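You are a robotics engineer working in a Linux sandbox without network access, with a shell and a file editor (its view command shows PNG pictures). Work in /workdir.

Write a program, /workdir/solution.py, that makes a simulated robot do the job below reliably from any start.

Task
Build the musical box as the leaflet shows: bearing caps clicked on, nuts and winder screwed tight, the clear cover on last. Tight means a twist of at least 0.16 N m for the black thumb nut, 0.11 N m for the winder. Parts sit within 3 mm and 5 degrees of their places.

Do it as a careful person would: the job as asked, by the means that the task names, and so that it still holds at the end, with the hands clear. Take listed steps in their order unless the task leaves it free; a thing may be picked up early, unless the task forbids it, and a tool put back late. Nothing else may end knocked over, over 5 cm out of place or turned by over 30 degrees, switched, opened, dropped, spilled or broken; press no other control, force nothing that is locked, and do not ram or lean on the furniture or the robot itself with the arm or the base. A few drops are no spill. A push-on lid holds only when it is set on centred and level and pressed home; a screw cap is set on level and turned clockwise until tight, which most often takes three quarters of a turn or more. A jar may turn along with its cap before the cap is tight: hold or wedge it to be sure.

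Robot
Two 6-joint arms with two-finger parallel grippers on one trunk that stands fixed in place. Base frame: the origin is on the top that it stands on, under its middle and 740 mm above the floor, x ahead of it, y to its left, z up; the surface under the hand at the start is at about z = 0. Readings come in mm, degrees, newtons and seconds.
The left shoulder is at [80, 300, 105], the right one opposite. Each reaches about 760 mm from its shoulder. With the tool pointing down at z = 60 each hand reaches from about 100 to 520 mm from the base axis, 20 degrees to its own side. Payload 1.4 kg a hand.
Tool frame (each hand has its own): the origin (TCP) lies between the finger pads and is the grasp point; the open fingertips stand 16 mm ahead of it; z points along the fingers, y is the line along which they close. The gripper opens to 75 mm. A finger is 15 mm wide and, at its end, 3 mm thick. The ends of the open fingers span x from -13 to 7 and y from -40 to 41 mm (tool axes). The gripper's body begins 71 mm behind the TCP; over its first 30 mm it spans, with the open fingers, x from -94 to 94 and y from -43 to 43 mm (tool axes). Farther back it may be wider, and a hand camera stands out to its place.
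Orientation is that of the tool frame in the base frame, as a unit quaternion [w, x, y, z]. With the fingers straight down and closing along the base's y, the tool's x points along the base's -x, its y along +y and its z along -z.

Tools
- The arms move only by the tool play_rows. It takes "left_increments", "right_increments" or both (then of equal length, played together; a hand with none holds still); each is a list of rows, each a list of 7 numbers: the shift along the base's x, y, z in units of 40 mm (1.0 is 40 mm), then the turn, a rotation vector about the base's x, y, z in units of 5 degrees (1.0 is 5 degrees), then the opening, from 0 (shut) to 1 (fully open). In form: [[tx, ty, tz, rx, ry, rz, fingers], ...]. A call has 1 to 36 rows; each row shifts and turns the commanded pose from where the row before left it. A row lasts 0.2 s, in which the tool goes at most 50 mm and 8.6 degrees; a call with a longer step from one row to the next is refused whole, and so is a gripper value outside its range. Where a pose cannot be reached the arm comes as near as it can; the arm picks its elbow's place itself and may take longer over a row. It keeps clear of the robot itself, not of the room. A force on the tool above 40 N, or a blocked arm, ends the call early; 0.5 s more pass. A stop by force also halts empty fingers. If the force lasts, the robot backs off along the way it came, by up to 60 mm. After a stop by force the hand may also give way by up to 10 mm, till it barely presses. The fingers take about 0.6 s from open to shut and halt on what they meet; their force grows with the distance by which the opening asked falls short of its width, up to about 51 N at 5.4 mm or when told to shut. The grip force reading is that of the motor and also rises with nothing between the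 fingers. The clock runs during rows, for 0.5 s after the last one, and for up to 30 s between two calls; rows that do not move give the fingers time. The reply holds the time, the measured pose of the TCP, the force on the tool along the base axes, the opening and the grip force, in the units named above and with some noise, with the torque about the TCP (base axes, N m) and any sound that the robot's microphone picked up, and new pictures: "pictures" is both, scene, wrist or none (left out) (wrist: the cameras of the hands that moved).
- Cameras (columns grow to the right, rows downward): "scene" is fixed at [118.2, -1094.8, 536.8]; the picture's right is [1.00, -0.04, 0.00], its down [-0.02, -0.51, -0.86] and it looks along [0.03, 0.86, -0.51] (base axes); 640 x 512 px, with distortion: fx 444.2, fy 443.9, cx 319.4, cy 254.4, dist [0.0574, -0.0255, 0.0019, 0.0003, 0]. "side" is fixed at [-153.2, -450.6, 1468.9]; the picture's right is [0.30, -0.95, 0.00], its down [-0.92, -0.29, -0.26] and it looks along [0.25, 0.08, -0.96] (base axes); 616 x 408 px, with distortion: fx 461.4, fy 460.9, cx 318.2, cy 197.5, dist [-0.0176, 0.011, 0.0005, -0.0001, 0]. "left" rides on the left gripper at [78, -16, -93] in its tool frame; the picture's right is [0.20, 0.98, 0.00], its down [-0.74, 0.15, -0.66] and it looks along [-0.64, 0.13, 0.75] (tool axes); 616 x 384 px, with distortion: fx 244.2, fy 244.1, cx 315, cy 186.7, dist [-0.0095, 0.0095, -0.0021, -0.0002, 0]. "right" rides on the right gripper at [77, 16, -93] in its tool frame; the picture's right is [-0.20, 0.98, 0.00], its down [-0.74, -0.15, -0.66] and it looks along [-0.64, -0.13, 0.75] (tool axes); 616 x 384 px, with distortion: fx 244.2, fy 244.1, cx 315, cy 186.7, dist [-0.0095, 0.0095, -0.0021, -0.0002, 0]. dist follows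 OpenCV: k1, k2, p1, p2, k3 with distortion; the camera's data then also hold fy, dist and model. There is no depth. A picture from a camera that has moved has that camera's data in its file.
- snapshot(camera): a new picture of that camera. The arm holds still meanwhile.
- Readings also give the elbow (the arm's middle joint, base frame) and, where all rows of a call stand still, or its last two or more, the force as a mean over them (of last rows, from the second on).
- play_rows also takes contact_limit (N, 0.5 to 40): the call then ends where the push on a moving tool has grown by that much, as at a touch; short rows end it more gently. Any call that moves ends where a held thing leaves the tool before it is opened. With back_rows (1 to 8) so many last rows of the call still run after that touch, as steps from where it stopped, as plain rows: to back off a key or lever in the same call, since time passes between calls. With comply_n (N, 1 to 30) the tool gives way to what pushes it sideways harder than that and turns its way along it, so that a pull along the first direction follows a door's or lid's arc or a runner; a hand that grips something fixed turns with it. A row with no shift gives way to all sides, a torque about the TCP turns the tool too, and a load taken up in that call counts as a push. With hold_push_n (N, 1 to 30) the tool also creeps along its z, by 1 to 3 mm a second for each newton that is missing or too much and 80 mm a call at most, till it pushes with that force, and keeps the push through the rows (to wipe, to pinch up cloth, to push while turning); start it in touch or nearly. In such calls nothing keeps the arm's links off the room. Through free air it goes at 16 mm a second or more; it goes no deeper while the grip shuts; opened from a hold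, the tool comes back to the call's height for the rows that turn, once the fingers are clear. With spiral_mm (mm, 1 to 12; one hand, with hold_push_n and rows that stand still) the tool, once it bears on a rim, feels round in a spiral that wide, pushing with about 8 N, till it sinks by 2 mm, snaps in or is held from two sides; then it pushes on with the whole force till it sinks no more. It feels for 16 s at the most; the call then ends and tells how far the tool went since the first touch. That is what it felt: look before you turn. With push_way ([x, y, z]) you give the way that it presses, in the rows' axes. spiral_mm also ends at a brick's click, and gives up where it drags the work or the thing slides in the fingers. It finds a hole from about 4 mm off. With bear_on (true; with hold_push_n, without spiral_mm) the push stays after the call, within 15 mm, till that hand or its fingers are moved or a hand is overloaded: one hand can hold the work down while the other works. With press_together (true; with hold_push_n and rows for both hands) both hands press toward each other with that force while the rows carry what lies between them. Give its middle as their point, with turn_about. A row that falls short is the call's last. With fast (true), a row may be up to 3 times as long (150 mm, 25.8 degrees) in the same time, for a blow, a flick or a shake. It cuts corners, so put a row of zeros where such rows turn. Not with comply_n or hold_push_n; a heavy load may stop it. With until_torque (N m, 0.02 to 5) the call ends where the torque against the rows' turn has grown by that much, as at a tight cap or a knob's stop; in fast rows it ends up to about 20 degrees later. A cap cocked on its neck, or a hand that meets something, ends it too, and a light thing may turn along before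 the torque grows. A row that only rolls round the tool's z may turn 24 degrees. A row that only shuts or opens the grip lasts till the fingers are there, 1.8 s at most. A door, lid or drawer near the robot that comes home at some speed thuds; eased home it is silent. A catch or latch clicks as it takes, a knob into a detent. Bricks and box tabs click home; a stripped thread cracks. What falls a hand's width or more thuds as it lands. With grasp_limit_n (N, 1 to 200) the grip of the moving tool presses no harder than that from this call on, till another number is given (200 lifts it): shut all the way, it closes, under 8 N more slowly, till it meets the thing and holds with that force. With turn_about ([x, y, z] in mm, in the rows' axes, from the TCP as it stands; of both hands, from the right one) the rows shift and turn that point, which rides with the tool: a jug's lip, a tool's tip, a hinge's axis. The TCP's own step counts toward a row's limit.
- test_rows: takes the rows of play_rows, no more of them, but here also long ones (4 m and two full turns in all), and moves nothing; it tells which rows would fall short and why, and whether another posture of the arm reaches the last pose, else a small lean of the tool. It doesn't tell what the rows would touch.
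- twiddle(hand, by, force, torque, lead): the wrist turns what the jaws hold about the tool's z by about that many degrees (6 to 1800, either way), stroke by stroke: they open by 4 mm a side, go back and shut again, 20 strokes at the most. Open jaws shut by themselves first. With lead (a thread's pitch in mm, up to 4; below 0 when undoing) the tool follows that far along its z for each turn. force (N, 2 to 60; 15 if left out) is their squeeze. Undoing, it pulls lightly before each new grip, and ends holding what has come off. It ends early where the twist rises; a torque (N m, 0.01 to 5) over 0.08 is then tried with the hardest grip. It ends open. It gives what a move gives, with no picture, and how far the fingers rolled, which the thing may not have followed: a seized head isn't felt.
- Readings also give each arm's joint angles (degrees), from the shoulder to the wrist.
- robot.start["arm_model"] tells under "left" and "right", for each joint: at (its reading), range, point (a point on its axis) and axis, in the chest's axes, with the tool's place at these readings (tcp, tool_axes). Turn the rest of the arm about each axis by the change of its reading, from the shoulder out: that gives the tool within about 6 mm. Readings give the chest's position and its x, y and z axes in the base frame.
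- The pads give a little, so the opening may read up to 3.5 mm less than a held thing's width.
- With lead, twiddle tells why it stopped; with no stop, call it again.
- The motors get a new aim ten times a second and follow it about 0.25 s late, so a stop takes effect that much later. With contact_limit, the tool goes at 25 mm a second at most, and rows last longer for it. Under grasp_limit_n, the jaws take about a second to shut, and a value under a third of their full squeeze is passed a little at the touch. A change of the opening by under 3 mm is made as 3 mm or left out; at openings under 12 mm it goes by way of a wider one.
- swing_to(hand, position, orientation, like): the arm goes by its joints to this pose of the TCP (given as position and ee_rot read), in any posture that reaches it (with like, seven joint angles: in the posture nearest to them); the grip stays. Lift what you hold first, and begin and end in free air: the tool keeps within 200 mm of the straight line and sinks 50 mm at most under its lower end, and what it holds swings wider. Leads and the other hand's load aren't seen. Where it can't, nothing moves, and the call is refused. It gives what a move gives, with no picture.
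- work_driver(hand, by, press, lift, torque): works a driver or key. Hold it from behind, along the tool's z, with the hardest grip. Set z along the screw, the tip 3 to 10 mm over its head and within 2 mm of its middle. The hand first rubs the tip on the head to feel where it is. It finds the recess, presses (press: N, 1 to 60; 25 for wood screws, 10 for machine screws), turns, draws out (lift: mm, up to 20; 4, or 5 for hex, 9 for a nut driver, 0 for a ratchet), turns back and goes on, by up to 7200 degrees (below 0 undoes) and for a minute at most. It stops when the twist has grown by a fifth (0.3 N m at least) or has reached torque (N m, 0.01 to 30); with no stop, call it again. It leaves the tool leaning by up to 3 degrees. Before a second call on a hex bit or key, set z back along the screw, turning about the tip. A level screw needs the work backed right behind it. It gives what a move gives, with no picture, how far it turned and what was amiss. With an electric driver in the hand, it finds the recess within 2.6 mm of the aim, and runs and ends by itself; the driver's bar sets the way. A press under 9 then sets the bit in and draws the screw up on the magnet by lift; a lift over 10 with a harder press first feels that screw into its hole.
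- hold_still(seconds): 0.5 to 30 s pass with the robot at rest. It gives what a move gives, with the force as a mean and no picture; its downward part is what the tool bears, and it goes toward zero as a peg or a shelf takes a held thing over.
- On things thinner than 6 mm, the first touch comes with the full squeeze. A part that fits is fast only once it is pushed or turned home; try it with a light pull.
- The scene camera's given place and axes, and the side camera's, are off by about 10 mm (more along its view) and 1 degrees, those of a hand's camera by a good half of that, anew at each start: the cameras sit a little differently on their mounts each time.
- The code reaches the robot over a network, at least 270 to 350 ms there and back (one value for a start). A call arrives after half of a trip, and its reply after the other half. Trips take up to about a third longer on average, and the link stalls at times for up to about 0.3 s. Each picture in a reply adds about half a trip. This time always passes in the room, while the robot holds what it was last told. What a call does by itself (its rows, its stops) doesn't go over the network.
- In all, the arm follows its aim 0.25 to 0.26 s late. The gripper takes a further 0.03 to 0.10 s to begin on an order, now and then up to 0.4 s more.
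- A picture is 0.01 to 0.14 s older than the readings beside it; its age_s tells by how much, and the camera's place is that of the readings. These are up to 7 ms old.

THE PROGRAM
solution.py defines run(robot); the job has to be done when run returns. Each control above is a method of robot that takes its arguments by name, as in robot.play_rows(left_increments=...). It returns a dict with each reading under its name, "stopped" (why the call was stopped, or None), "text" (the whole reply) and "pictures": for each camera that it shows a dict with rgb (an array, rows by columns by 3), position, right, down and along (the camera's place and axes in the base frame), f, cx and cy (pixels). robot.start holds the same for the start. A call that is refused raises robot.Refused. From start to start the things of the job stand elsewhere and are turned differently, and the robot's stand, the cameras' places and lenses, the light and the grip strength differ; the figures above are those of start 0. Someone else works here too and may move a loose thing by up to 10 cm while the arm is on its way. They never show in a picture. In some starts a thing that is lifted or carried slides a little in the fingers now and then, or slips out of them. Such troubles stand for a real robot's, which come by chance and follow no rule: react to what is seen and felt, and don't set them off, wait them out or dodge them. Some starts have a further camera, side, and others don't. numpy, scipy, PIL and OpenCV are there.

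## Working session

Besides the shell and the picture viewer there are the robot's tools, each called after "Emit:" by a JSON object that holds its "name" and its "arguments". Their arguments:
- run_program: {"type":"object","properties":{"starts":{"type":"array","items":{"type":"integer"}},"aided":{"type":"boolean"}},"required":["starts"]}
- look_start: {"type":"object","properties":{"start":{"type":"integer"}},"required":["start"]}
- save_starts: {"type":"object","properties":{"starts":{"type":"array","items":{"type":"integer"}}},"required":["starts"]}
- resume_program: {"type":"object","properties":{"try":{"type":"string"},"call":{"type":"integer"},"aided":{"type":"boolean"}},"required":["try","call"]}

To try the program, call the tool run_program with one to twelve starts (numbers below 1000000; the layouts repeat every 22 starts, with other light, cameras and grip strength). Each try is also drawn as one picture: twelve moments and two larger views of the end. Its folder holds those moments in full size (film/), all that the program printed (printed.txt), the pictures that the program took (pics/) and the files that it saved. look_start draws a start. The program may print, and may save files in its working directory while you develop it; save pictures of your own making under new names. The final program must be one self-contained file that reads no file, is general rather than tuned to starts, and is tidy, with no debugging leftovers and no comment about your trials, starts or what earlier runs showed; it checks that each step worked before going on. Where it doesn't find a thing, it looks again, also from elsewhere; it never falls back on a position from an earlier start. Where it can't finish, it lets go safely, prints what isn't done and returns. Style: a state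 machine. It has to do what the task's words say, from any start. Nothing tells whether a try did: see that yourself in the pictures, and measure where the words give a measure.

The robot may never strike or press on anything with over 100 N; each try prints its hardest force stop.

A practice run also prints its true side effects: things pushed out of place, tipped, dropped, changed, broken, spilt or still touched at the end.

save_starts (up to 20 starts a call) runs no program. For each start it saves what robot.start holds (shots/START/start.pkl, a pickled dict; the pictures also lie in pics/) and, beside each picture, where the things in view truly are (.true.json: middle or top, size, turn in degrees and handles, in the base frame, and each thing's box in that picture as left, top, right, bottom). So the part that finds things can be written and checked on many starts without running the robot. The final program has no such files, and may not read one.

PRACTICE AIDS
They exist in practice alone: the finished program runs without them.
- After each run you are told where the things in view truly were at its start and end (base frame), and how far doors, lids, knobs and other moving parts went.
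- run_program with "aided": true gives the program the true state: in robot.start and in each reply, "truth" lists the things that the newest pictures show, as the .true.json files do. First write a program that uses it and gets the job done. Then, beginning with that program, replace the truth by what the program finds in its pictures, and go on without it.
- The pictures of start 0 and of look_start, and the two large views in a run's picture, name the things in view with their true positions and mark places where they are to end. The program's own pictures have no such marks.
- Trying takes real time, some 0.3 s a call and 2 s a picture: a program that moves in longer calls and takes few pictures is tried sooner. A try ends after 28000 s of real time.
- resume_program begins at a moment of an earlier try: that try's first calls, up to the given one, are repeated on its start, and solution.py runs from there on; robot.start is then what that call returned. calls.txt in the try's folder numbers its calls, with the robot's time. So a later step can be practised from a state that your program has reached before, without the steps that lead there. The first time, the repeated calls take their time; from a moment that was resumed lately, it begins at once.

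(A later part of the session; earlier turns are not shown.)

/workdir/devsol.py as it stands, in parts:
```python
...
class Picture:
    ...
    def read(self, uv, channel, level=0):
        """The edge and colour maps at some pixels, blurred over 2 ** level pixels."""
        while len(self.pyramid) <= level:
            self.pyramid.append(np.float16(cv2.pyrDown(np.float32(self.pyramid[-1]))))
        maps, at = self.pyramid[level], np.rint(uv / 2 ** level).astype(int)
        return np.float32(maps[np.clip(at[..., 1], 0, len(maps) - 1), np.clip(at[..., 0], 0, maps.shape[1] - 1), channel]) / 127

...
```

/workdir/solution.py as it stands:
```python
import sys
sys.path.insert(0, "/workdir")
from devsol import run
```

```bash
cd /workdir && cat src/b_shape.py src/c_models.py
```

```text
# ---------------------------------------------------------------- solid models

def box(x0, x1, y0, y1, z0, z1):
    return np.array([[x, y, z] for x in (x0, x1) for y in (y0, y1) for z in (z0, z1)], float)


def slab(half_x, half_y, z0, z1):
    return box(-half_x, half_x, -half_y, half_y, z0, z1)


def lathe(profile, x=0.0, y=0.0):
    """Corners of a convex body turned about z; profile holds (radius, z) pairs."""
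    a = np.arange(24) * math.pi / 12
    return np.vstack([np.c_[x + 1.004 * r * np.cos(a), y + 1.004 * r * np.sin(a), 0 * a + z] for r, z in profile])


def rod(radius, z0, z1, x=0.0, y=0.0):
    return lathe([(radius, z0), (radius, z1)], x, y)


def prism(outline, y0, y1):
    """Corners of an outline in the x-z plane, drawn out along y."""
    return np.array([[x, y, z] for x, z in outline for y in (y0, y1)], float)


class Shape:
    """A union of convex solids, each with a colour, and points strewn along its edges.

    holes are (x, y, z, radius) of round openings in faces that look up; glass is one more solid, which doesn't show."""

    def __init__(self, solids, holes=(), step=1.5, glass=None):
        self.solids = [np.asarray(corners, float) for _, corners in solids]
        self.colours, self.holes = [colour for colour, _ in solids], holes
        planes, self.first, edges = [], [], []
        for k, v in enumerate(self.solids + ([] if glass is None else [glass])):
            hull = ConvexHull(v)
            eq = hull.equations
            self.first.append(len(planes))
            planes += list(eq[np.unique(np.round(eq, 4) + 0.0, axis=0, return_index=True)[1]])
            for i, (corners, neighbours) in enumerate(zip(hull.simplices, hull.neighbors)):
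                for c, j in enumerate(neighbours):
                    cos = eq[i, :3] @ eq[j, :3]
                    if j > i and cos < 0.99999 and v is not glass:
                        edges.append((v[corners[c - 1]], v[corners[c - 2]], eq[i, :3], eq[j, :3], cos < 0.93, k))
        for k, (x, y, z, radius) in enumerate(holes):
            v = lathe([(radius, z)], x, y)[::2]
            edges += [(v[i - 1], v[i], Z, Z, True, len(solids) + k) for i in range(len(v))]
        rows = []
        for a, b, n1, n2, crease, k in edges:
            length = np.linalg.norm(b - a)
            count = max(1, round(length / max(step, length / 30)))
            weight = min(1.0, length / count / step)
            rows += [np.r_[a + (b - a) * (i + 0.5) / count, (b - a) / length, n1, n2, crease, weight, k] for i in range(count)]
        rows = np.array(rows)
        self.points, self.tangents, self.normals = rows[:, 0:3], rows[:, 3:6], (rows[:, 6:9], rows[:, 9:12])
        self.crease, self.weights, self.owner = rows[:, 12] > 0, rows[:, 13], rows[:, 14].astype(int)
        self.colours = np.array(self.colours + [""] * len(holes))
        self.planes = np.array(planes, np.float32)
        self.corners = np.vstack(self.solids)
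        self.bounds = np.array([self.corners.min(0), self.corners.max(0)])
        self.centre = self.bounds.mean(0)
        self.radius = float(np.linalg.norm(self.corners - self.centre, axis=1).max())
        probes = np.vstack([self.corners, self.points])
        self.probes = probes[np.unique(np.round(probes / 2.5), axis=0, return_index=True)[1]]

    def joined(self, other, T):
        """The union with another shape that is placed at T."""
        solids = [*zip(self.colours, self.solids), *zip(other.colours, (apply(T, solid) for solid in other.solids))]
        return Shape(solids, [*self.holes, *((*apply(T, hole[:3]), hole[3]) for hole in other.holes)])

    def distances(self, points):
        """A lower bound of each point's distance from each solid, negative inside it."""
        return np.maximum.reduceat(np.float32(points) @ self.planes[:, :3].T + self.planes[:, 3], self.first, axis=1)

    def distance(self, points):
        return self.distances(points).min(1)

    def depths(self, origins, rays, slack=0.0, glass=False):
        """After how many of its lengths each ray meets each solid, shrunk by slack; inf where it misses."""
        outside = np.float32(origins) @ self.planes[:, :3].T + (self.planes[:, 3] + np.float32(slack))
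        nearing = -np.float32(rays) @ self.planes[:, :3].T
        nearing[np.abs(nearing) < 1e-6] = 1e-6
        t = outside / nearing
        enter = np.maximum(0, np.maximum.reduceat(np.where(nearing > 0, t, 0), self.first, axis=1))
        leave = np.minimum.reduceat(np.where(nearing > 0, np.inf, t), self.first, axis=1)
        return np.where(enter < leave, enter, np.inf)[:, :None if glass else len(self.solids)]

    def hides(self, points, eye, slack):
        """Which of the points the shape, shrunk by slack, hides from the eye."""
        return self.depths(eye, points - eye, slack).min(1) < 1

    def edges_from(self, eye):
        """The edge points that face the eye, and which of them lie on a solid's outline."""
        front = [((eye - self.points) * n).sum(1) > 0 for n in self.normals]
        outline = front[0] != front[1]
        index = np.nonzero(outline | (front[0] & self.crease))[0]
        return index, outline[index]


# ---------------------------------------------------------------- the gripper

FINGER = {"a": (7.2, -0.5, 13.6), "b": (7.3, 2.5, 14.7), "c": (-4.4, 0.1, 14.9), "d": (-17.2, 0.1, 0.8), "e": (-47.6, 2.2, -32.8),
          "f": (6.7, 3.3, -55.0), "g": (7.3, 7.15, -12.4), "h": (7.1, 22.85, -49.8)}
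FINGER_END = np.array([FINGER[k] for k in "abcdg"] + [(-4.4, 2.4, 14.9), (-17.2, 2.6, 0.8), (7.1, 0.6, -12.4), (-28, 0.9, -11.5),
                                                      (5.5, 0, 16.7), (5.5, 2.5, 16.7), (-3, 0, 16.7), (-3, 2.4, 16.7)])
FINGER_ROOT = np.array([FINGER[k] for k in "efgh"] + [(7.1, 0.6, -12.4), (-28, 0.9, -11.5), (-28, 3, -11.5), (-50, 14, -50),
                                                      (8, 25, -62), (8, 3, -62), (-70, 3, -62), (-70, 18, -62)])
FINGER_SHAPES = {s: Shape([("", FINGER_END * (1, s, 1)), ("", FINGER_ROOT * (1, s, 1))], step=5) for s in (1, -1)}
PALM = Shape([("", np.vstack([box(-94, -60, -45, 45, -100, -47), box(-60, 17, -48, 48, -100, -61)]))], step=8)
CAMERA = Shape([("", prism([(17, -75), (17, -133), (76, -133), (101, -100), (93, -80)], -40, 40))], step=8)
PAD, FULL_GAP, FINGER_ROOM = np.array([1.0, 0.0, 10.0]), 75.0, 7.0


def fingertips(gap):
    return np.vstack([FINGER_END * (1, s, 1) + (0, s * gap / 2, 0) for s in (1, -1)])


def hand_at(T, gap):
    """The two fingers, the palm and the camera, each with its pose, when the tool is at T."""
    return [(FINGER_SHAPES[s], T @ shift(y=s * gap / 2)) for s in (1, -1)] + [(PALM, T), (CAMERA, T)]


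def way_out(T):
    """The steepest direction in which open fingers at T can leave what lies between them."""
    return unit(Z - T[:3, 1] * T[2, 1])


class FingerLines:
    """The fingers' outlines as their camera sees them when they are wide open."""

    def __init__(self, gap):
        rows = []
        for s in (1, -1):
            for line in ("ab", "ac", "cd", "de", "bg", "gh"):
                a, b = (np.array(FINGER[k]) * (1, s, 1) + (0, s * gap / 2, 0) for k in line)
                length = np.linalg.norm(b - a)
                outward = (1, 0, 1) if line == "ab" else (0, s if line[0] in "bg" else -s, 0)
                count = max(3, int(length / 1.2))
                rows += [np.r_[a + (b - a) * (i + 0.8) / (count + 0.6), (b - a) / length, outward] for i in range(count)]
        rows = np.array(rows)
        self.points, self.tangents, self.normals = rows[:, :3], rows[:, 3:6], (rows[:, 6:], rows[:, 6:])
        self.weights, self.owner, self.colours = np.ones(len(rows)), np.zeros(len(rows), int), np.array([""])
        self.centre, self.radius = np.zeros(3), -10.0

    def edges_from(self, eye):
        return np.arange(len(self.points)), np.ones(len(self.points), bool)


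# ---------------------------------------------------------------- the kit

def pin(radius, z0, z1, place, point):
    return "", lathe([(radius, z0), (radius, z1 - 1.5 * point), (radius - point, z1)], *place)


def axle(radius, x0, x1):
    return rod(radius, x0, x1)[:, [2, 0, 1]]


PLATE_TOP, BLOCK_TOP, STUD_TOP, ARBOR_TOP, POST_TOP, SLOT = 33.9, 52.3, 73.0, 65.1, 64.0, 55.3
STUDS, POSTS = [(-36.25, 27.12), (-36.25, -37.27)], [(22.2, 61.93), (22.2, -68.09)]
ARBOR, BRAKE_PIN, WHEEL_PIN = (-24.25, 90.5), (-22.16, -92.75), (21.26, -92.8)

BASE = Shape([("walnut", slab(75, 130, 2.4, 21.6)),
              ("brass", np.vstack([slab(61.5, 117, 21.6, 29.5), slab(58.5, 114, 21.6, PLATE_TOP)])),
              ("", box(-48.4, -22.3, -55.2, 45.1, PLATE_TOP, BLOCK_TOP)),
              *[pin(2.5, BLOCK_TOP, STUD_TOP, stud, 1.2) for stud in STUDS], pin(3, PLATE_TOP, ARBOR_TOP, ARBOR, 1.2),
              ("", rod(5.1, PLATE_TOP, 35.9, *BRAKE_PIN)), pin(1.5, 35.9, 63.4, BRAKE_PIN, 0.8), pin(1.5, PLATE_TOP, 55.2, WHEEL_PIN, 0.8),
              *[("", box(x - 8.6, x + 8.6, y - 4, y + 4, PLATE_TOP, SLOT)) for x, y in POSTS],
              *[("", prism([(x + s * u, z) for u, z in ((3.5, SLOT), (8.6, SLOT), (8.6, POST_TOP), (6.85, POST_TOP), (3.5, 60.4))], y - 4, y + 4))
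                for x, y in POSTS for s in (1, -1)]])
CYLINDER = Shape([("brass", axle(13.9, -53.9, 49.4)), ("black", axle(17.1, 52.6, 58.7)), ("", axle(4.2, -60, -53.9)),
                  ("steel", axle(2.55, -69.8, -60)), ("steel", axle(2.55, 49.4, 69.8))])
CAP = Shape([("steel", slab(13.5, 5, 12.1, 17.7)), ("steel", box(9.4, 13.5, -5, 5, 0, 12.1)), ("steel", box(-13.5, -9.4, -5, 5, 0, 12.1)),
             ("steel", rod(2.85, 17.7, 21.2))], step=1)
COMB = Shape([("steel", box(-26.8, -3.4, -50, 50, 0, 6)), ("steel", box(-3.4, 27.5, -49.4, 49.4, 4.4, 5.9))],
             [(-15, y, 6, 3.0) for y in (32.1, -32.1)])
BAR = Shape([("copper", slab(8.7, 46, 0, 4))], [(0, y, 4, 3.15) for y in (32.1, -32.1)])
NUT = Shape([("black", rod(6, 0, 4.2)), ("black", rod(11.7, 4.2, 12.8))], [(0, 0, 12.8, 2.6)], step=1)
BARREL = Shape([("", rod(20.7, 0, 3)), ("blue", rod(18.25, 3, 20.7))], [(0, 0, 20.7, 3.35)])
WING = [(0, 15), (7.8, 15), (15.3, 18.9), (15.8, 25.1), (13, 28.8), (9, 28.7), (0, 25.9)]
WINDER = Shape([("steel", rod(5.8, 0, 15))] + [("steel", prism([(s * x, z) for x, z in WING], -1.5, 1.5)) for s in (1, -1)], step=1)
BRAKE = Shape([("brass", rod(7.5, 0, 2.7)), ("brass", rod(4.5, 2.7, 24)), ("red", slab(15.8, 1.15, 11.3, 23.8))], [(0, 0, 24, 1.6)], step=1)
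WHEEL = Shape([("white", rod(16.3, 0, 3.2)), ("white", rod(5.8, 3.2, 18))], [(0, 0, 18, 2.0)], step=1)
COVER = Shape([*[("wire", box(61.7 * s, 65.3 * s, -120, 120, z, z + 2)) for s in (1, -1) for z in (0, 77.5)],
               *[("wire", box(-65.3, 65.3, 116.4 * s, 120 * s, z, z + 2)) for s in (1, -1) for z in (0, 77.5)],
               *[("wire", box(62 * s, 65.3 * s, 116.7 * t, 120 * t, 0, 79.5)) for s in (1, -1) for t in (1, -1)],
               ("", rod(7.5, 79.5, 88.6)), ("white", rod(11.3, 88.6, 99))], step=3, glass=slab(65, 120, 0, 79.5))
COMB_REST = Shape([("pine", slab(50.3, 45, 0, 3)), *[("pine", box(-50.3, 50.3, 14 * s, 22 * s, 3, 14)) for s in (1, -1)]], step=3)
CYLINDER_REST = Shape([("pine", slab(50.5, 22.6, 0, 3)),
                       *[("pine", box(35.7 * s, 45 * s, 12.6 * t, 20.5 * t, 3, 12.5)) for s in (1, -1) for t in (1, -1)]], step=3)
LEAFLET, LEAFLET_WALL = (Shape([("steel", prism([(0, 0), (4, 0), (160, 263), (156, 265)], -half, half))], step=8,
                               glass=prism([(0, 0), (193, 0), (156, 265)], -half, half)) for half in (210, 520))


def pinch(yaw, pitch, floor, x=0.0, y=0.0):
    """The tool with its pads over (x, y) and the lowest corner of its fingers at the height floor."""
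    R = facing(yaw, pitch)
    return pose(R, (x - R[0] @ PAD, y - R[1] @ PAD, floor - (FINGER_END @ R[2]).min()))


class Grip:
    """A way to hold a part: the tool in the part's frame; fitting tells if the part may be set in its place like this.

    width is what the fingers close on, span what they have to pass on their way down."""

    def __init__(self, tool, width, cost=0.0, fitting=True, span=None):
        self.tool, self.width, self.cost, self.fitting, self.span = tool, width, cost, fitting, span or width

    @property
    def opening(self):
        return min(FULL_GAP, self.span + 2 * FINGER_ROOM)


class Kind:
    """A kind of part. twins are the turns that leave it looking the same, rests the ways in which it may be put on the table,
    each with the leans about its x at which it may be let go, and falls the other ways in which it may come to lie.

    grips suit its rests; pinches (middle, direction, width) are all the places where two fingers can hold it;
    presses are poses in which the fingertips bear on it."""

    def __init__(self, shape, twins, rests, falls, grips, pinches, presses=()):
        self.shape, self.twins, self.rests, self.grips, self.pinches, self.presses = shape, np.array(twins), rests, grips, pinches, presses
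        self.lies = [rest for rest, _ in rests] + [raised(T, -lowest(T, shape.corners)[2]) for T in falls]
        for grip in grips:
            near = apply(inv(grip.tool), shape.probes)
            near = near[(np.abs(near[:, 0]) < 12) & (near[:, 2] < 28)]
            grip.span = max(grip.width, 2 * np.abs(near[:, 1]).max()) if shape is not COVER else grip.width


def upright_grips(width, floor, yaws, pitches, fitting, place=(0, 0), cost=0.0):
    return [Grip(pinch(yaw, pitch, floor, *place), width, cost + abs(pitch) / 15, abs(pitch) <= fitting) for yaw in yaws for pitch in pitches]


def lying_cap_grips():
    """Across the whole cap, or else along one of its legs."""
    across = [Grip(inv(CAP_LYING) @ pinch(yaw, pitch, 1.5, 0, 1), 27, abs(pitch) / 20, False)
              for yaw in (90, -90) for pitch in (0, 15, 28, 44, -15, -28)]
    return across + [Grip(inv(CAP_LYING) @ turn(2, yaw) @ pinch(0, pitch, 1.5, -12.5 if pitch > 0 else 12.5, 1.65 * side), 17.7, 8, False)
                     for yaw, side in ((0, 1), (180, -1)) for pitch in (0, 20, 30, 40, -15, -28)]


def all_round(height, width):
    return [((0, 0, height), about(2, yaw)[:, 1], width) for yaw in range(0, 180, 15)]


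ROUND, HALF, OVER = [turn(2, a) for a in range(0, 360, 15)], [turn(2, 0), turn(2, 180)], turn(0, 180)
STANDING, LEANS = [(np.eye(4), [0])], (0, 10, 20, 30, 40, -12, -25)
CAP_LYING = shift(z=5) @ turn(0, 90) @ shift(z=-10.5)
WINDER_LYING = shift(z=5.8) @ turn(0, 106) @ shift(z=-14.5)
KINDS = {
    "cylinder": Kind(CYLINDER, [turn(0, a) for a in range(0, 360, 10)], [(shift(z=15.2) @ turn(1, -1.7), [0])], [],
                     upright_grips(28, -10, (0, 180), (0, 10, 20, -12), 20), [((x, 0, 0), Y, 28) for x in (0, -30, 28)]),
    "cap": Kind(CAP, HALF, [(np.eye(4), [0, -8, 8, -16, 16]), (CAP_LYING, [0])], [turn(1, 90), turn(1, 162)],
                upright_grips(27, 7, (90,), (0, 15), 15, (0, 2.5)) + upright_grips(27, 5, (90,), (28, -15), 0) + lying_cap_grips(),
                [((0, 0, 10), X, 27), ((0, 0, 15), Y, 10), ((11.5, 0, 9), Y, 10), ((12.5, 0, 8.85), Z, 17.7), ((11.45, 0, 2), X, 4.1)],
                upright_grips(0, 17.7, (90,), (0, 10, 20), 0, (0, 3.5))),
    "comb": Kind(COMB, [np.eye(4)], STANDING, [OVER], upright_grips(54.3, 0.4, (90, -90), (0, 8, -8, 18), 8, (0.35, 0)),
                 [((0.35, y, 4.5), X, 54.3) for y in (0, 32, -32)] + [((-19, y, 3), Z, 6) for y in (0, 44, -44)],
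                 upright_grips(0, 6, (0, 15, -15, 180), (0, 10, -10), 0, (-25, 0))),
    "bar": Kind(BAR, HALF, STANDING, [turn(1, 90)],
                upright_grips(17.4, -1, (90,), (0, 8, -8, 18), 8) + upright_grips(17.4, 0.3, (90,), (0, 8, -8, 18), 8, cost=1),
                [((0, y, 2), X, 17.4) for y in (0, 20, 36)] + [((0, y, 2), Z, 4) for y in (0, 22, 41)],
                upright_grips(0, 4, (0, 20, -20), (0, 10, 20), 0)),
    "nut": Kind(NUT, ROUND, STANDING, [turn(0, 90), OVER], upright_grips(22.5, 3.5, (0,), LEANS, 12),
                [((0, 0, 8.5), Y, 22.5), ((0, 0, 6.4), Z, 12.8)]),
    "barrel": Kind(BARREL, ROUND, STANDING, [turn(0, 98), OVER], upright_grips(36, 7, (0,), LEANS, 12),
                   [((0, 0, 13), Y, 36), ((0, 0, 1.5), Y, 41.4), ((8, 0, 10.35), Z, 20.7)]),
    "winder": Kind(WINDER, HALF, STANDING, [WINDER_LYING], upright_grips(31.6, 13, (90,), (0, 15, -15), 15),
                   all_round(7, 11.6) + [((0, 0, 22), X, 31.6)]),
    "brake": Kind(BRAKE, HALF, STANDING, [turn(0, 97), OVER], upright_grips(9, 9, (0,), LEANS, 12),
                  all_round(1.35, 15) + [((0, 0, 13), Y, 9), ((0, 0, 17.5), X, 31.6), ((0, 0, 12), Z, 24)]),
    "wheel": Kind(WHEEL, ROUND, STANDING, [turn(0, 125), OVER], upright_grips(11.6, 5.5, (0,), LEANS, 12),
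                  [((0, 0, 12), Y, 11.6), ((0, 0, 1.6), Y, 32.6), ((0, 0, 9), Z, 18)]),
    "cover": Kind(COVER, HALF, STANDING, [], upright_grips(22, 85, range(0, 180, 15), (0, 10, 20, 30), 30), all_round(93, 22)),
}


class Thread:
    """How a part is screwed on: the pitch, the turn after which it feels the same to the fingers, and the twist to reach."""

    def __init__(self, pitch, period, torque):
        self.pitch, self.period, self.torque = pitch, period, torque


class Step:
    """A step of the leaflet. seat is the part's place on the base; from the height entry on, the base guides it;
    drop is how far above its seat the hand may have to leave it, over the height at which it is brought there.

    axis is the one that the part may turn about in its seat; beside is how far along y from the seat it goes in best, and slant
    how much farther for each mm of height; catches tells that it can hang on the studs a little above its seat."""

    def __init__(self, name, seat, entry, drop=0.0, over=None, axis=None, beside=0.0, slant=0.0, clicks=False, catches=False, thread=None):
        self.name, self.seat, self.entry, self.drop, self.over = name, seat, entry, drop, over or entry + 15
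        self.axis, self.beside, self.slant, self.clicks, self.catches, self.thread = axis, beside, slant, clicks, catches, thread
        self.seats = [seat @ turn(2, yaw) for yaw in range(0, 180 if name == "winder" else 1, 10)]

    def misfit(self, T):
        """How far a pose on the base is beside the seat, above it, and turned from it."""
        off = inv(self.seat) @ T
        angle = (min(apart(twin, off)[1] for twin in KINDS[self.name].twins) if self.axis is None
                 else angle_between(off[:3, :3] @ self.axis, self.axis))
        return np.array([np.linalg.norm(off[:2, 3]), abs(off[2, 3]), angle])


STEPS = [Step("cylinder", flat(22.2, -4.0, 57.9, 90), 10, over=28, axis=X, beside=1.3),
         *[Step("cap", shift(*post, 51.9), 12.1, 3, slant=slant, clicks=True) for post, slant in zip(POSTS, (0.09, 0))],
         Step("comb", shift(-21.5, -5.07, BLOCK_TOP), 20.7, 16, catches=True),
         Step("bar", shift(-36.25, -5.07, 58.3), 14.7, 5, catches=True),
         *[Step("nut", shift(*stud, 62.3), 10.7, 5.7, axis=Z, thread=Thread(0.8, 45, 0.24)) for stud in STUDS],
         Step("barrel", shift(*ARBOR, PLATE_TOP), 31.2, axis=Z),
         Step("winder", shift(*ARBOR, 55), 10.1, 5, axis=Z, thread=Thread(1.0, 180, 0.17)),
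         Step("brake", flat(*BRAKE_PIN, 35.9, 90), 27.5, axis=Z),
         Step("wheel", shift(*WHEEL_PIN, PLATE_TOP), 21.3, axis=Z),
         Step("cover", shift(z=21.6), 12.3, over=80)]
```

```bash
cd /workdir && cat src/i_eyes.py src/e_belief.py
```

```text
# ---------------------------------------------------------------- keeping track of things

ON_TABLE = variance(4, 4, 0.2, 0.3, 0.3, 5)
NUDGED = variance(0.4, 0.4, 0.05, 0.02, 0.02, 0.15)
IN_HAND = variance(1.0, 0.3, 0.5, 1.0, 1.2, 1.0)
SLIDING = variance(0.6, 0.05, 0.6, 0.2, 0.8, 0.2)
SLID = variance(4, 0.3, 4, 2, 12, 8)
ON_BASE = variance(0.7, 0.7, 5, 2.5, 2.5, 4)
MOST_MISSES = 2
END_FOR_END = {"cylinder": (shift(-4) @ HALF[1], lambda *view: likeness(*view, ["black"])[0]), "comb": (shift(0.7) @ HALF[1], hole_contrast)}


class Eyes(Finder):
    """Keeps the belief in step with what the hands' cameras show. misses counts the pictures in a row that lacked the base."""

    def __init__(self, belief):
        super().__init__(belief)
        self.table, self.misses = Table(belief), 0

    def look(self, arm):
        picture = arm.picture()
        self.table.note(picture)
        return picture

    def see_base(self, picture):
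        """Measures the base. Tells if it shows where it is believed to be."""
        belief = self.belief
        fit = belief.measure(picture, belief.base)
        if fit.share > 0.07 and (fit.support < 0.42 or fit.surprise > 4.5):
            belief.doubt(picture.arm)
            belief.loosen(belief.base, ON_TABLE / 4)
            fit = belief.measure(picture, belief.base)
        seen = fit.share > 0.07 and fit.support > 0.38
        if seen:
            belief.learn(fit)
        self.misses = 0 if seen else self.misses + (fit.share > 0.07)
        if self.misses > MOST_MISSES:
            raise Setback("the base is not where it was")
        return seen

    def see_load(self, picture, body):
        """Measures how a body sits in the fingers, where it may have slid. Tells if it shows there.

        A small thing's turn hardly shows in its outline, so that is believed only on good evidence."""
        belief = self.belief
        belief.loosen(body, SLIDING)
        fit, wide = belief.measure(picture, body), belief.measure(picture, body, spread=SLID)
        if wide.support - fit.support > 0.05 + 0.02 * wide.surprise ** 2 + 0.25 * np.linalg.norm(wide.move[3:]) / body.shape.radius:
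            belief.loosen(body, SLID)
            fit = wide
        seen = fit.share > 0.15 and fit.support > 0.38
        if seen:
            belief.learn(fit)
            self.check_ends(picture, body)
        return seen

    def see_lying(self, picture, body, least=0.6):
        """Measures a body where it is believed to lie. Tells if it is there."""
        fit = self.belief.measure(picture, body)
        seen = fit.merit() > least * LOOKS[body.name].least
        if seen:
            self.belief.learn(fit)
        return seen

    def see_around(self, picture, point, reach, but):
        """Measures the things within some reach of a point."""
        for other in self.belief.placed(but):
            loose = other.name != "leaflet" and other.holder is None and other.seat is None
            if loose and other.shape.distance(apply(inv(other.T), [point]))[0] < reach:
                if other is self.belief.base:
                    self.see_base(picture)
                else:
                    self.belief.loosen(other, ON_TABLE / 4)
                    self.see_lying(picture, other, 0.9)

    def watch(self, picture, body):
        """Measures the body that is about to be taken. The hand's shadow dulls its colours, so good edges make up for them."""
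        belief = self.belief
        fit = belief.measure(picture, body)
        if fit.surprise > 3.5:
            belief.doubt(picture.arm)
            belief.loosen(body, ON_TABLE / 4)
            fit = belief.measure(picture, body)
        if fit.merit() < (0.35 if fit.support > 0.45 else 0.6) * LOOKS[body.name].least:
            belief.lose(body)
            raise Setback("it is not where it was")
        belief.learn(fit)
        self.check_ends(picture, body)
        self.check_stance(picture, body)

    def watch_again(self, arm, body):
        """Watches a body from nearer by, unless it is hidden from there."""
        picture = self.look(arm)
        if Outline(picture, body.shape, self.belief.expect(picture, body)[0], self.belief.blockers(picture, body)).share > 0.45:
            self.watch(picture, body)

    def check_ends(self, picture, body):
        """Makes sure that the cylinder's gear and the comb's holes are on the side where they are believed to be."""
        if body.name in END_FOR_END:
            turned, mark_shows = END_FOR_END[body.name]
            T, others = self.belief.expect(picture, body)[0], self.belief.blockers(picture, body)
            if mark_shows(picture, body.shape, T @ turned, others) > mark_shows(picture, body.shape, T, others) + 0.25:
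                self.belief.put(body, body.T @ turned, IN_HAND * 9 if body.holder else ON_TABLE + variance(0, 0, 2, 1, 1, 0), body.holder)
                raise Setback("it is the other way round")

    def check_stance(self, picture, body):
        """Makes sure that a cap has not toppled, which leaves it much the same outline."""
        if body.name == "cap" and body.T[2, 2] > 0.9:
            T, camera, others = self.belief.expect(picture, body)[0], self.belief.camera(picture), self.belief.blockers(picture, body)

            def rate(guess, spread):
                fit = Fit(picture, CAP, guess, spread, others, search(CAP, spread, (picture, guess, others)))
                return fit.support + fit.merit()

            standing = rate(T, variance(2, 2, 0.5, 1, 1, 4))
            for twin in HALF:
                lying = lying_at(camera, T, CAP, turn(2, bearing(body.T[:, 0])) @ twin @ CAP_LYING)
                if rate(inv(camera) @ lying, variance(3, 0.5, 3, 1, 6, 1)) > standing + 0.15:
                    self.belief.put(body, lying, ON_TABLE)
                    raise Setback("it has toppled")

    def inspect(self, picture, body, views):
        """Where a body that was set on the base is seen to be, in the base's frame; None if it doesn't show there.

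        The picture joins the earlier views of it."""
        self.see_base(picture)
        views.append((picture, self.belief.expect(picture, body)[0], self.belief.blockers(picture, body)))
        move, fits = settle(body.shape, body.own(ON_BASE), VIEW_ERROR / 3, *views)
        shown = [fit.support > 0.4 and likeness(fit.picture, body.shape, fit.T, fit.others)[0] > 0.15 for fit in fits if fit.share > 0.15]
        return body.seat @ twist(move) if sum(shown) > 0.4 * len(shown) else None


# ---------------------------------------------------------------- what is believed: a Kalman filter over the arms' errors and the things' poses

def variance(*sigmas):
    return np.diag(np.square(np.array(sigmas, float)))


class Body:
    """A thing with its pose: in the base frame, or in the tool's frame while an arm holds it.

    slot and scale are where the filter keeps the pose's error, and how much larger than its model the thing looks.
    seat is its pose on the base once it is set there; last is where it was when it was lost."""

    def __init__(self, name, shape, slot, scale):
        self.name, self.shape, self.slot, self.scale = name, shape, slot, scale
        self.T = self.holder = self.seat = self.last = None

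    def own(self, spread):
        """A spread along the base's axes, or about the pads of the arm that holds the body, in the body's own frame."""
        turned = adjoint(inv(self.T) @ shift(*(PAD if self.holder else self.T[:3, 3])))
        return turned @ spread @ turned.T


class Belief:
    """Each arm has errors of its joints' zeros, a sag, errors of its camera's mount and of its own stand,
    and a rest that holds near one posture only."""

    JOINTS, MOUNT, LOCAL, STAND = slice(0, 9), slice(9, 15), slice(15, 21), slice(21, 27)
    ARM_SPREAD = variance(0.8, 1.0, 1.2, 2.5, 2.0, 3.0, 0.5, 0.5, 0.5, 7, 5, 7, 0.4, 0.4, 0.4,
                          0.6, 0.6, 0.6, 0.2, 0.2, 0.2, 9, 5, 5, 0.7, 0.8, 0.1)

    def __init__(self):
        self.x, self.P = np.zeros(0), np.zeros((0, 0))
        self.bodies, self.base = [], None

    def allot(self, spread):
        slot = slice(len(self.x), len(self.x) + len(spread))
        self.x, self.P = np.pad(self.x, (0, len(spread))), np.pad(self.P, (0, len(spread)))
        self.P[slot, slot] = spread
        return slot

    def add(self, name, shape):
        self.bodies.append(Body(name, shape, self.allot(np.zeros((6, 6))), self.allot(variance(0.25 / shape.radius))))
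        return self.bodies[-1]

    def put(self, body, T, spread, holder=None):
        """Forgets what was known of a body's pose."""
        body.T, body.holder, body.seat = T, holder, None
        self.P[body.slot], self.P[:, body.slot] = 0, 0
        self.loosen(body, spread)

    def loosen(self, body, spread):
        self.P[body.slot, body.slot] += body.own(spread)

    def lose(self, body):
        """The body's place is no longer known."""
        if body.T is not None:
            body.last = apply(self.where(body), body.shape.centre)
        body.T = body.holder = body.seat = None

    def placed(self, but=None):
        """The bodies whose places are known."""
        return [body for body in self.bodies if body is not but and body.T is not None and (body.seat is None or self.base.T is not None)]

    def seat(self, body, seat):
        """The body now sits on the base, at this pose in the base's frame."""
        self.put(body, self.base.T @ seat, np.zeros((6, 6)))
        body.seat = seat

    def merge(self, body):
        """The body now counts as a piece of the base."""
        self.base.shape = self.base.shape.joined(body.shape, body.seat)
        self.bodies.remove(body)

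    def doubt(self, arm):
        """Allows that an arm is farther off in its posture than is usual."""
        local = self.part(arm, self.LOCAL)
        self.P[local, local] += variance(3, 3, 3, 1, 1, 1)

    def part(self, arm, which):
        return slice(arm.slot.start + which.start, arm.slot.start + which.stop)

    @staticmethod
    def joint_errors(q):
        """How each joint's error follows from the zeros and the sag in the posture q."""
        frames = links(q, 1)
        out = about(2, q[0])[:, 0]
        ahead = [(apply(frames[-1], (-30, 0, -100)) - frames[i][:3, 3]) @ out for i in (1, 2, 3)]
        return np.c_[np.eye(6), np.pad(np.diag(ahead) / 400, ((1, 2), (0, 0)))]

    def true_joints(self, arm, q):
        return q + self.joint_errors(q) @ self.x[arm.slot][self.JOINTS]

    def stand(self, arm):
        return arm.foot @ twist(self.x[arm.slot][self.STAND]) @ inv(arm.foot)

    def tool(self, arm, q):
        """Where the tool truly is when the joints read q."""
        return self.stand(arm) @ links(self.true_joints(arm, q), arm.side)[-1] @ twist(self.x[arm.slot][self.LOCAL])

    def reading_for(self, arm, T):
        """The joint readings at which the tool truly is at T."""
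        true = joints_for(inv(self.stand(arm)) @ T @ inv(twist(self.x[arm.slot][self.LOCAL])), arm.side)
        q = true
        for _ in range(2):
            q = q + true - self.true_joints(arm, q)
        return q

    def rough_readings(self, arm, T):
        """The same for an array of poses, to half a degree."""
        return joints_for(inv(self.stand(arm)) @ T, arm.side) - self.x[arm.slot][:6]

    def mount(self, arm):
        return twist(self.x[arm.slot][self.MOUNT]) @ arm.mount

    def camera(self, picture):
        return self.tool(picture.arm, picture.joints) @ self.mount(picture.arm)

    def where(self, body):
        if body.seat is not None:
            return self.base.T @ body.seat
        return body.T if body.holder is None else self.tool(body.holder, body.holder.joints) @ body.T

    def travel(self, arm, q):
        """The arm is now in the posture q: the farther it went, the less of the local error holds."""
        kept = math.exp(-np.abs((q - arm.believed_at) * (1, 1, 1, 0.7, 0.7, 0.4)).max() / 30)
        local = self.part(arm, self.LOCAL)
        self.x[local] *= kept
        self.P[local] *= kept
        self.P[:, local] *= kept
        self.P[local, local] += (1 - kept * kept) * self.ARM_SPREAD[self.LOCAL, self.LOCAL]
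        arm.believed_at = q

    def drift(self, arm, q, T):
        """How the errors of an arm in the posture q move a frame T that is thought to ride with its tool."""
        H = np.zeros((6, len(self.x)))
        frames = links(self.true_joints(arm, q), arm.side)
        axes = np.array([f[:3, a] * s for f, a, s in zip(frames, (2, 1, 1, 1, 0, 2), (arm.side, 1, 1, 1, -arm.side, -arm.side))])
        screws = np.c_[np.cross([f[:3, 3] for f in frames[:6]], axes) * math.pi / 180, axes].T
        H[:, self.part(arm, self.STAND)] = adjoint(inv(T) @ arm.foot)
        H[:, self.part(arm, self.JOINTS)] = adjoint(inv(T) @ self.stand(arm)) @ screws @ self.joint_errors(q)
        H[:, self.part(arm, self.LOCAL)] = adjoint(inv(T) @ self.tool(arm, q))
        return H

    def expect(self, picture, body):
        """A body's pose as the camera should see it, and how that depends on the state."""
        arm = picture.arm
        if body.holder is arm:
            in_tool, H = body.T, np.zeros((6, len(self.x)))
        else:
            T = self.where(body)
            in_tool, H = inv(self.tool(arm, picture.joints)) @ T, -self.drift(arm, picture.joints, T)
            if body.holder is not None:
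                H += self.drift(body.holder, body.holder.joints, T)
        seen = inv(self.mount(arm)) @ in_tool
        ray = inv(seen)[:3, 3] - body.shape.centre
        H[:, self.part(arm, self.MOUNT)] = -adjoint(inv(in_tool))
        H[:, body.slot], H[:3, body.scale.start] = np.eye(6), ray
        return seen @ shift(*ray * self.x[body.scale]), H

    def blockers(self, picture, but=None):
        """All that may hide something in the picture, placed in the camera's frame."""
        arm = picture.arm
        from_tool, from_world = inv(self.mount(arm)), inv(self.camera(picture))
        found = hand_at(from_tool, picture.gap)[:3]
        found += [(body.shape, from_tool @ body.T if body.holder is arm else from_world @ self.where(body)) for body in self.placed(but)]
        for holder in {body.holder for body in self.bodies} - {None, arm}:
            found += hand_at(from_world @ holder.tool, holder.gap)
        return found

    def unexplained(self, picture):
        """The pixels that show nothing known."""
        return np.max([picture.silhouette(*blocker) for blocker in self.blockers(picture)], 0) == 0

    def measure(self, picture, body, pinned=None, spread=None):
        """Fits a body to a picture near where it is expected.

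        pinned tells to how many mm its line of sight is known; spread takes the place of what the filter knows."""
        self.travel(picture.arm, picture.joints)
        T, H = self.expect(picture, body)
        spread = H @ self.P @ H.T if spread is None else body.own(spread)
        if pinned:
            across = np.linalg.svd([inv(T)[:3, 3] - body.shape.centre])[2][1:] @ adjoint(shift(*-body.shape.centre))[:3]
            spread -= spread @ across.T @ np.linalg.solve(across @ spread @ across.T + pinned ** 2 * np.eye(2), across @ spread)
        others = self.blockers(picture, body)
        fit = Fit(picture, body.shape, T, spread, others, search(body.shape, spread, (picture, T, others)))
        fit.H = H
        return fit

    def update(self, H, information, pull):
        PH = self.P @ H.T
        gain = PH @ np.linalg.inv(np.eye(len(H)) + information @ H @ PH)
        self.x += gain @ pull
        self.P -= gain @ information @ PH.T
        self.P = (self.P + self.P.T) / 2
        for body in self.bodies:
            if body.T is not None:
                body.T = body.T @ twist(self.x[body.slot])
            self.x[body.slot] = 0

    def learn(self, fit):
        """Takes a fit in, allowing for the models' own errors."""
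        sight = inv(fit.T)[:3, 3]
        rough = variance(0.12, 0.12, 0.12, 0.08, 0.08, 0.08)
        rough[:3, :3] += np.outer(sight, sight) * 0.003 ** 2
        self.update(fit.H, *fit.softened(rough))

    def feel(self, arm, point, height, sigma=0.35):
        """Takes in that a point of the tool, or of its load if it has one, touches something that high."""
        H = self.drift(arm, arm.joints, shift(*point))[2:3]
        if arm.load is not None:
            H[:, arm.load.slot] = adjoint(inv(shift(*point)) @ self.where(arm.load))[2]
        self.update(H, np.eye(1) / sigma ** 2, np.array([height - point[2]]) / sigma ** 2)

    def see_fingers(self, picture):
        """Finds how the camera sits on its mount from where the open fingers show."""
        lines = FingerLines(picture.gap)
        T, H = inv(self.mount(picture.arm)), np.zeros((6, len(self.x)))
        H[:, self.part(picture.arm, self.MOUNT)] = -np.eye(6)
        spread = H @ self.P @ H.T
        fits = [Fit(picture, lines, T, spread, (), search(lines, spread * wider, (picture, T, ()))) for wider in (1, 1.5, 2.5)]
        fit = max(fits, key=lambda f: f.support)
        fit.H = H
        if fit.support > 0.6:
            self.learn(fit)
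        return fit.support > 0.6
```

```bash
cd /workdir && cat src/[a-y]_*.py > solution.py && python -c "
import ast,sys
s=open('solution.py').read(); ast.parse(s); print(len(s.splitlines()), 'lines')
import importlib.util as u
sp=u.spec_from_file_location('s','solution.py'); m=u.module_from_spec(sp); sp.loader.exec_module(m); print('ok')" && grep -nE "open\(|pickle|truth|DEV|os\.|TODO|debug" solution.py | head; (python -m pyflakes solution.py 2>&1 | head); md5sum solution.py; cp solution.py old/solution_040.py
```

```text
2824 lines
ok
python3.13: No module named pyflakes
b0ee1cb69ba5b48b9a5815a37887e726  solution.py
```

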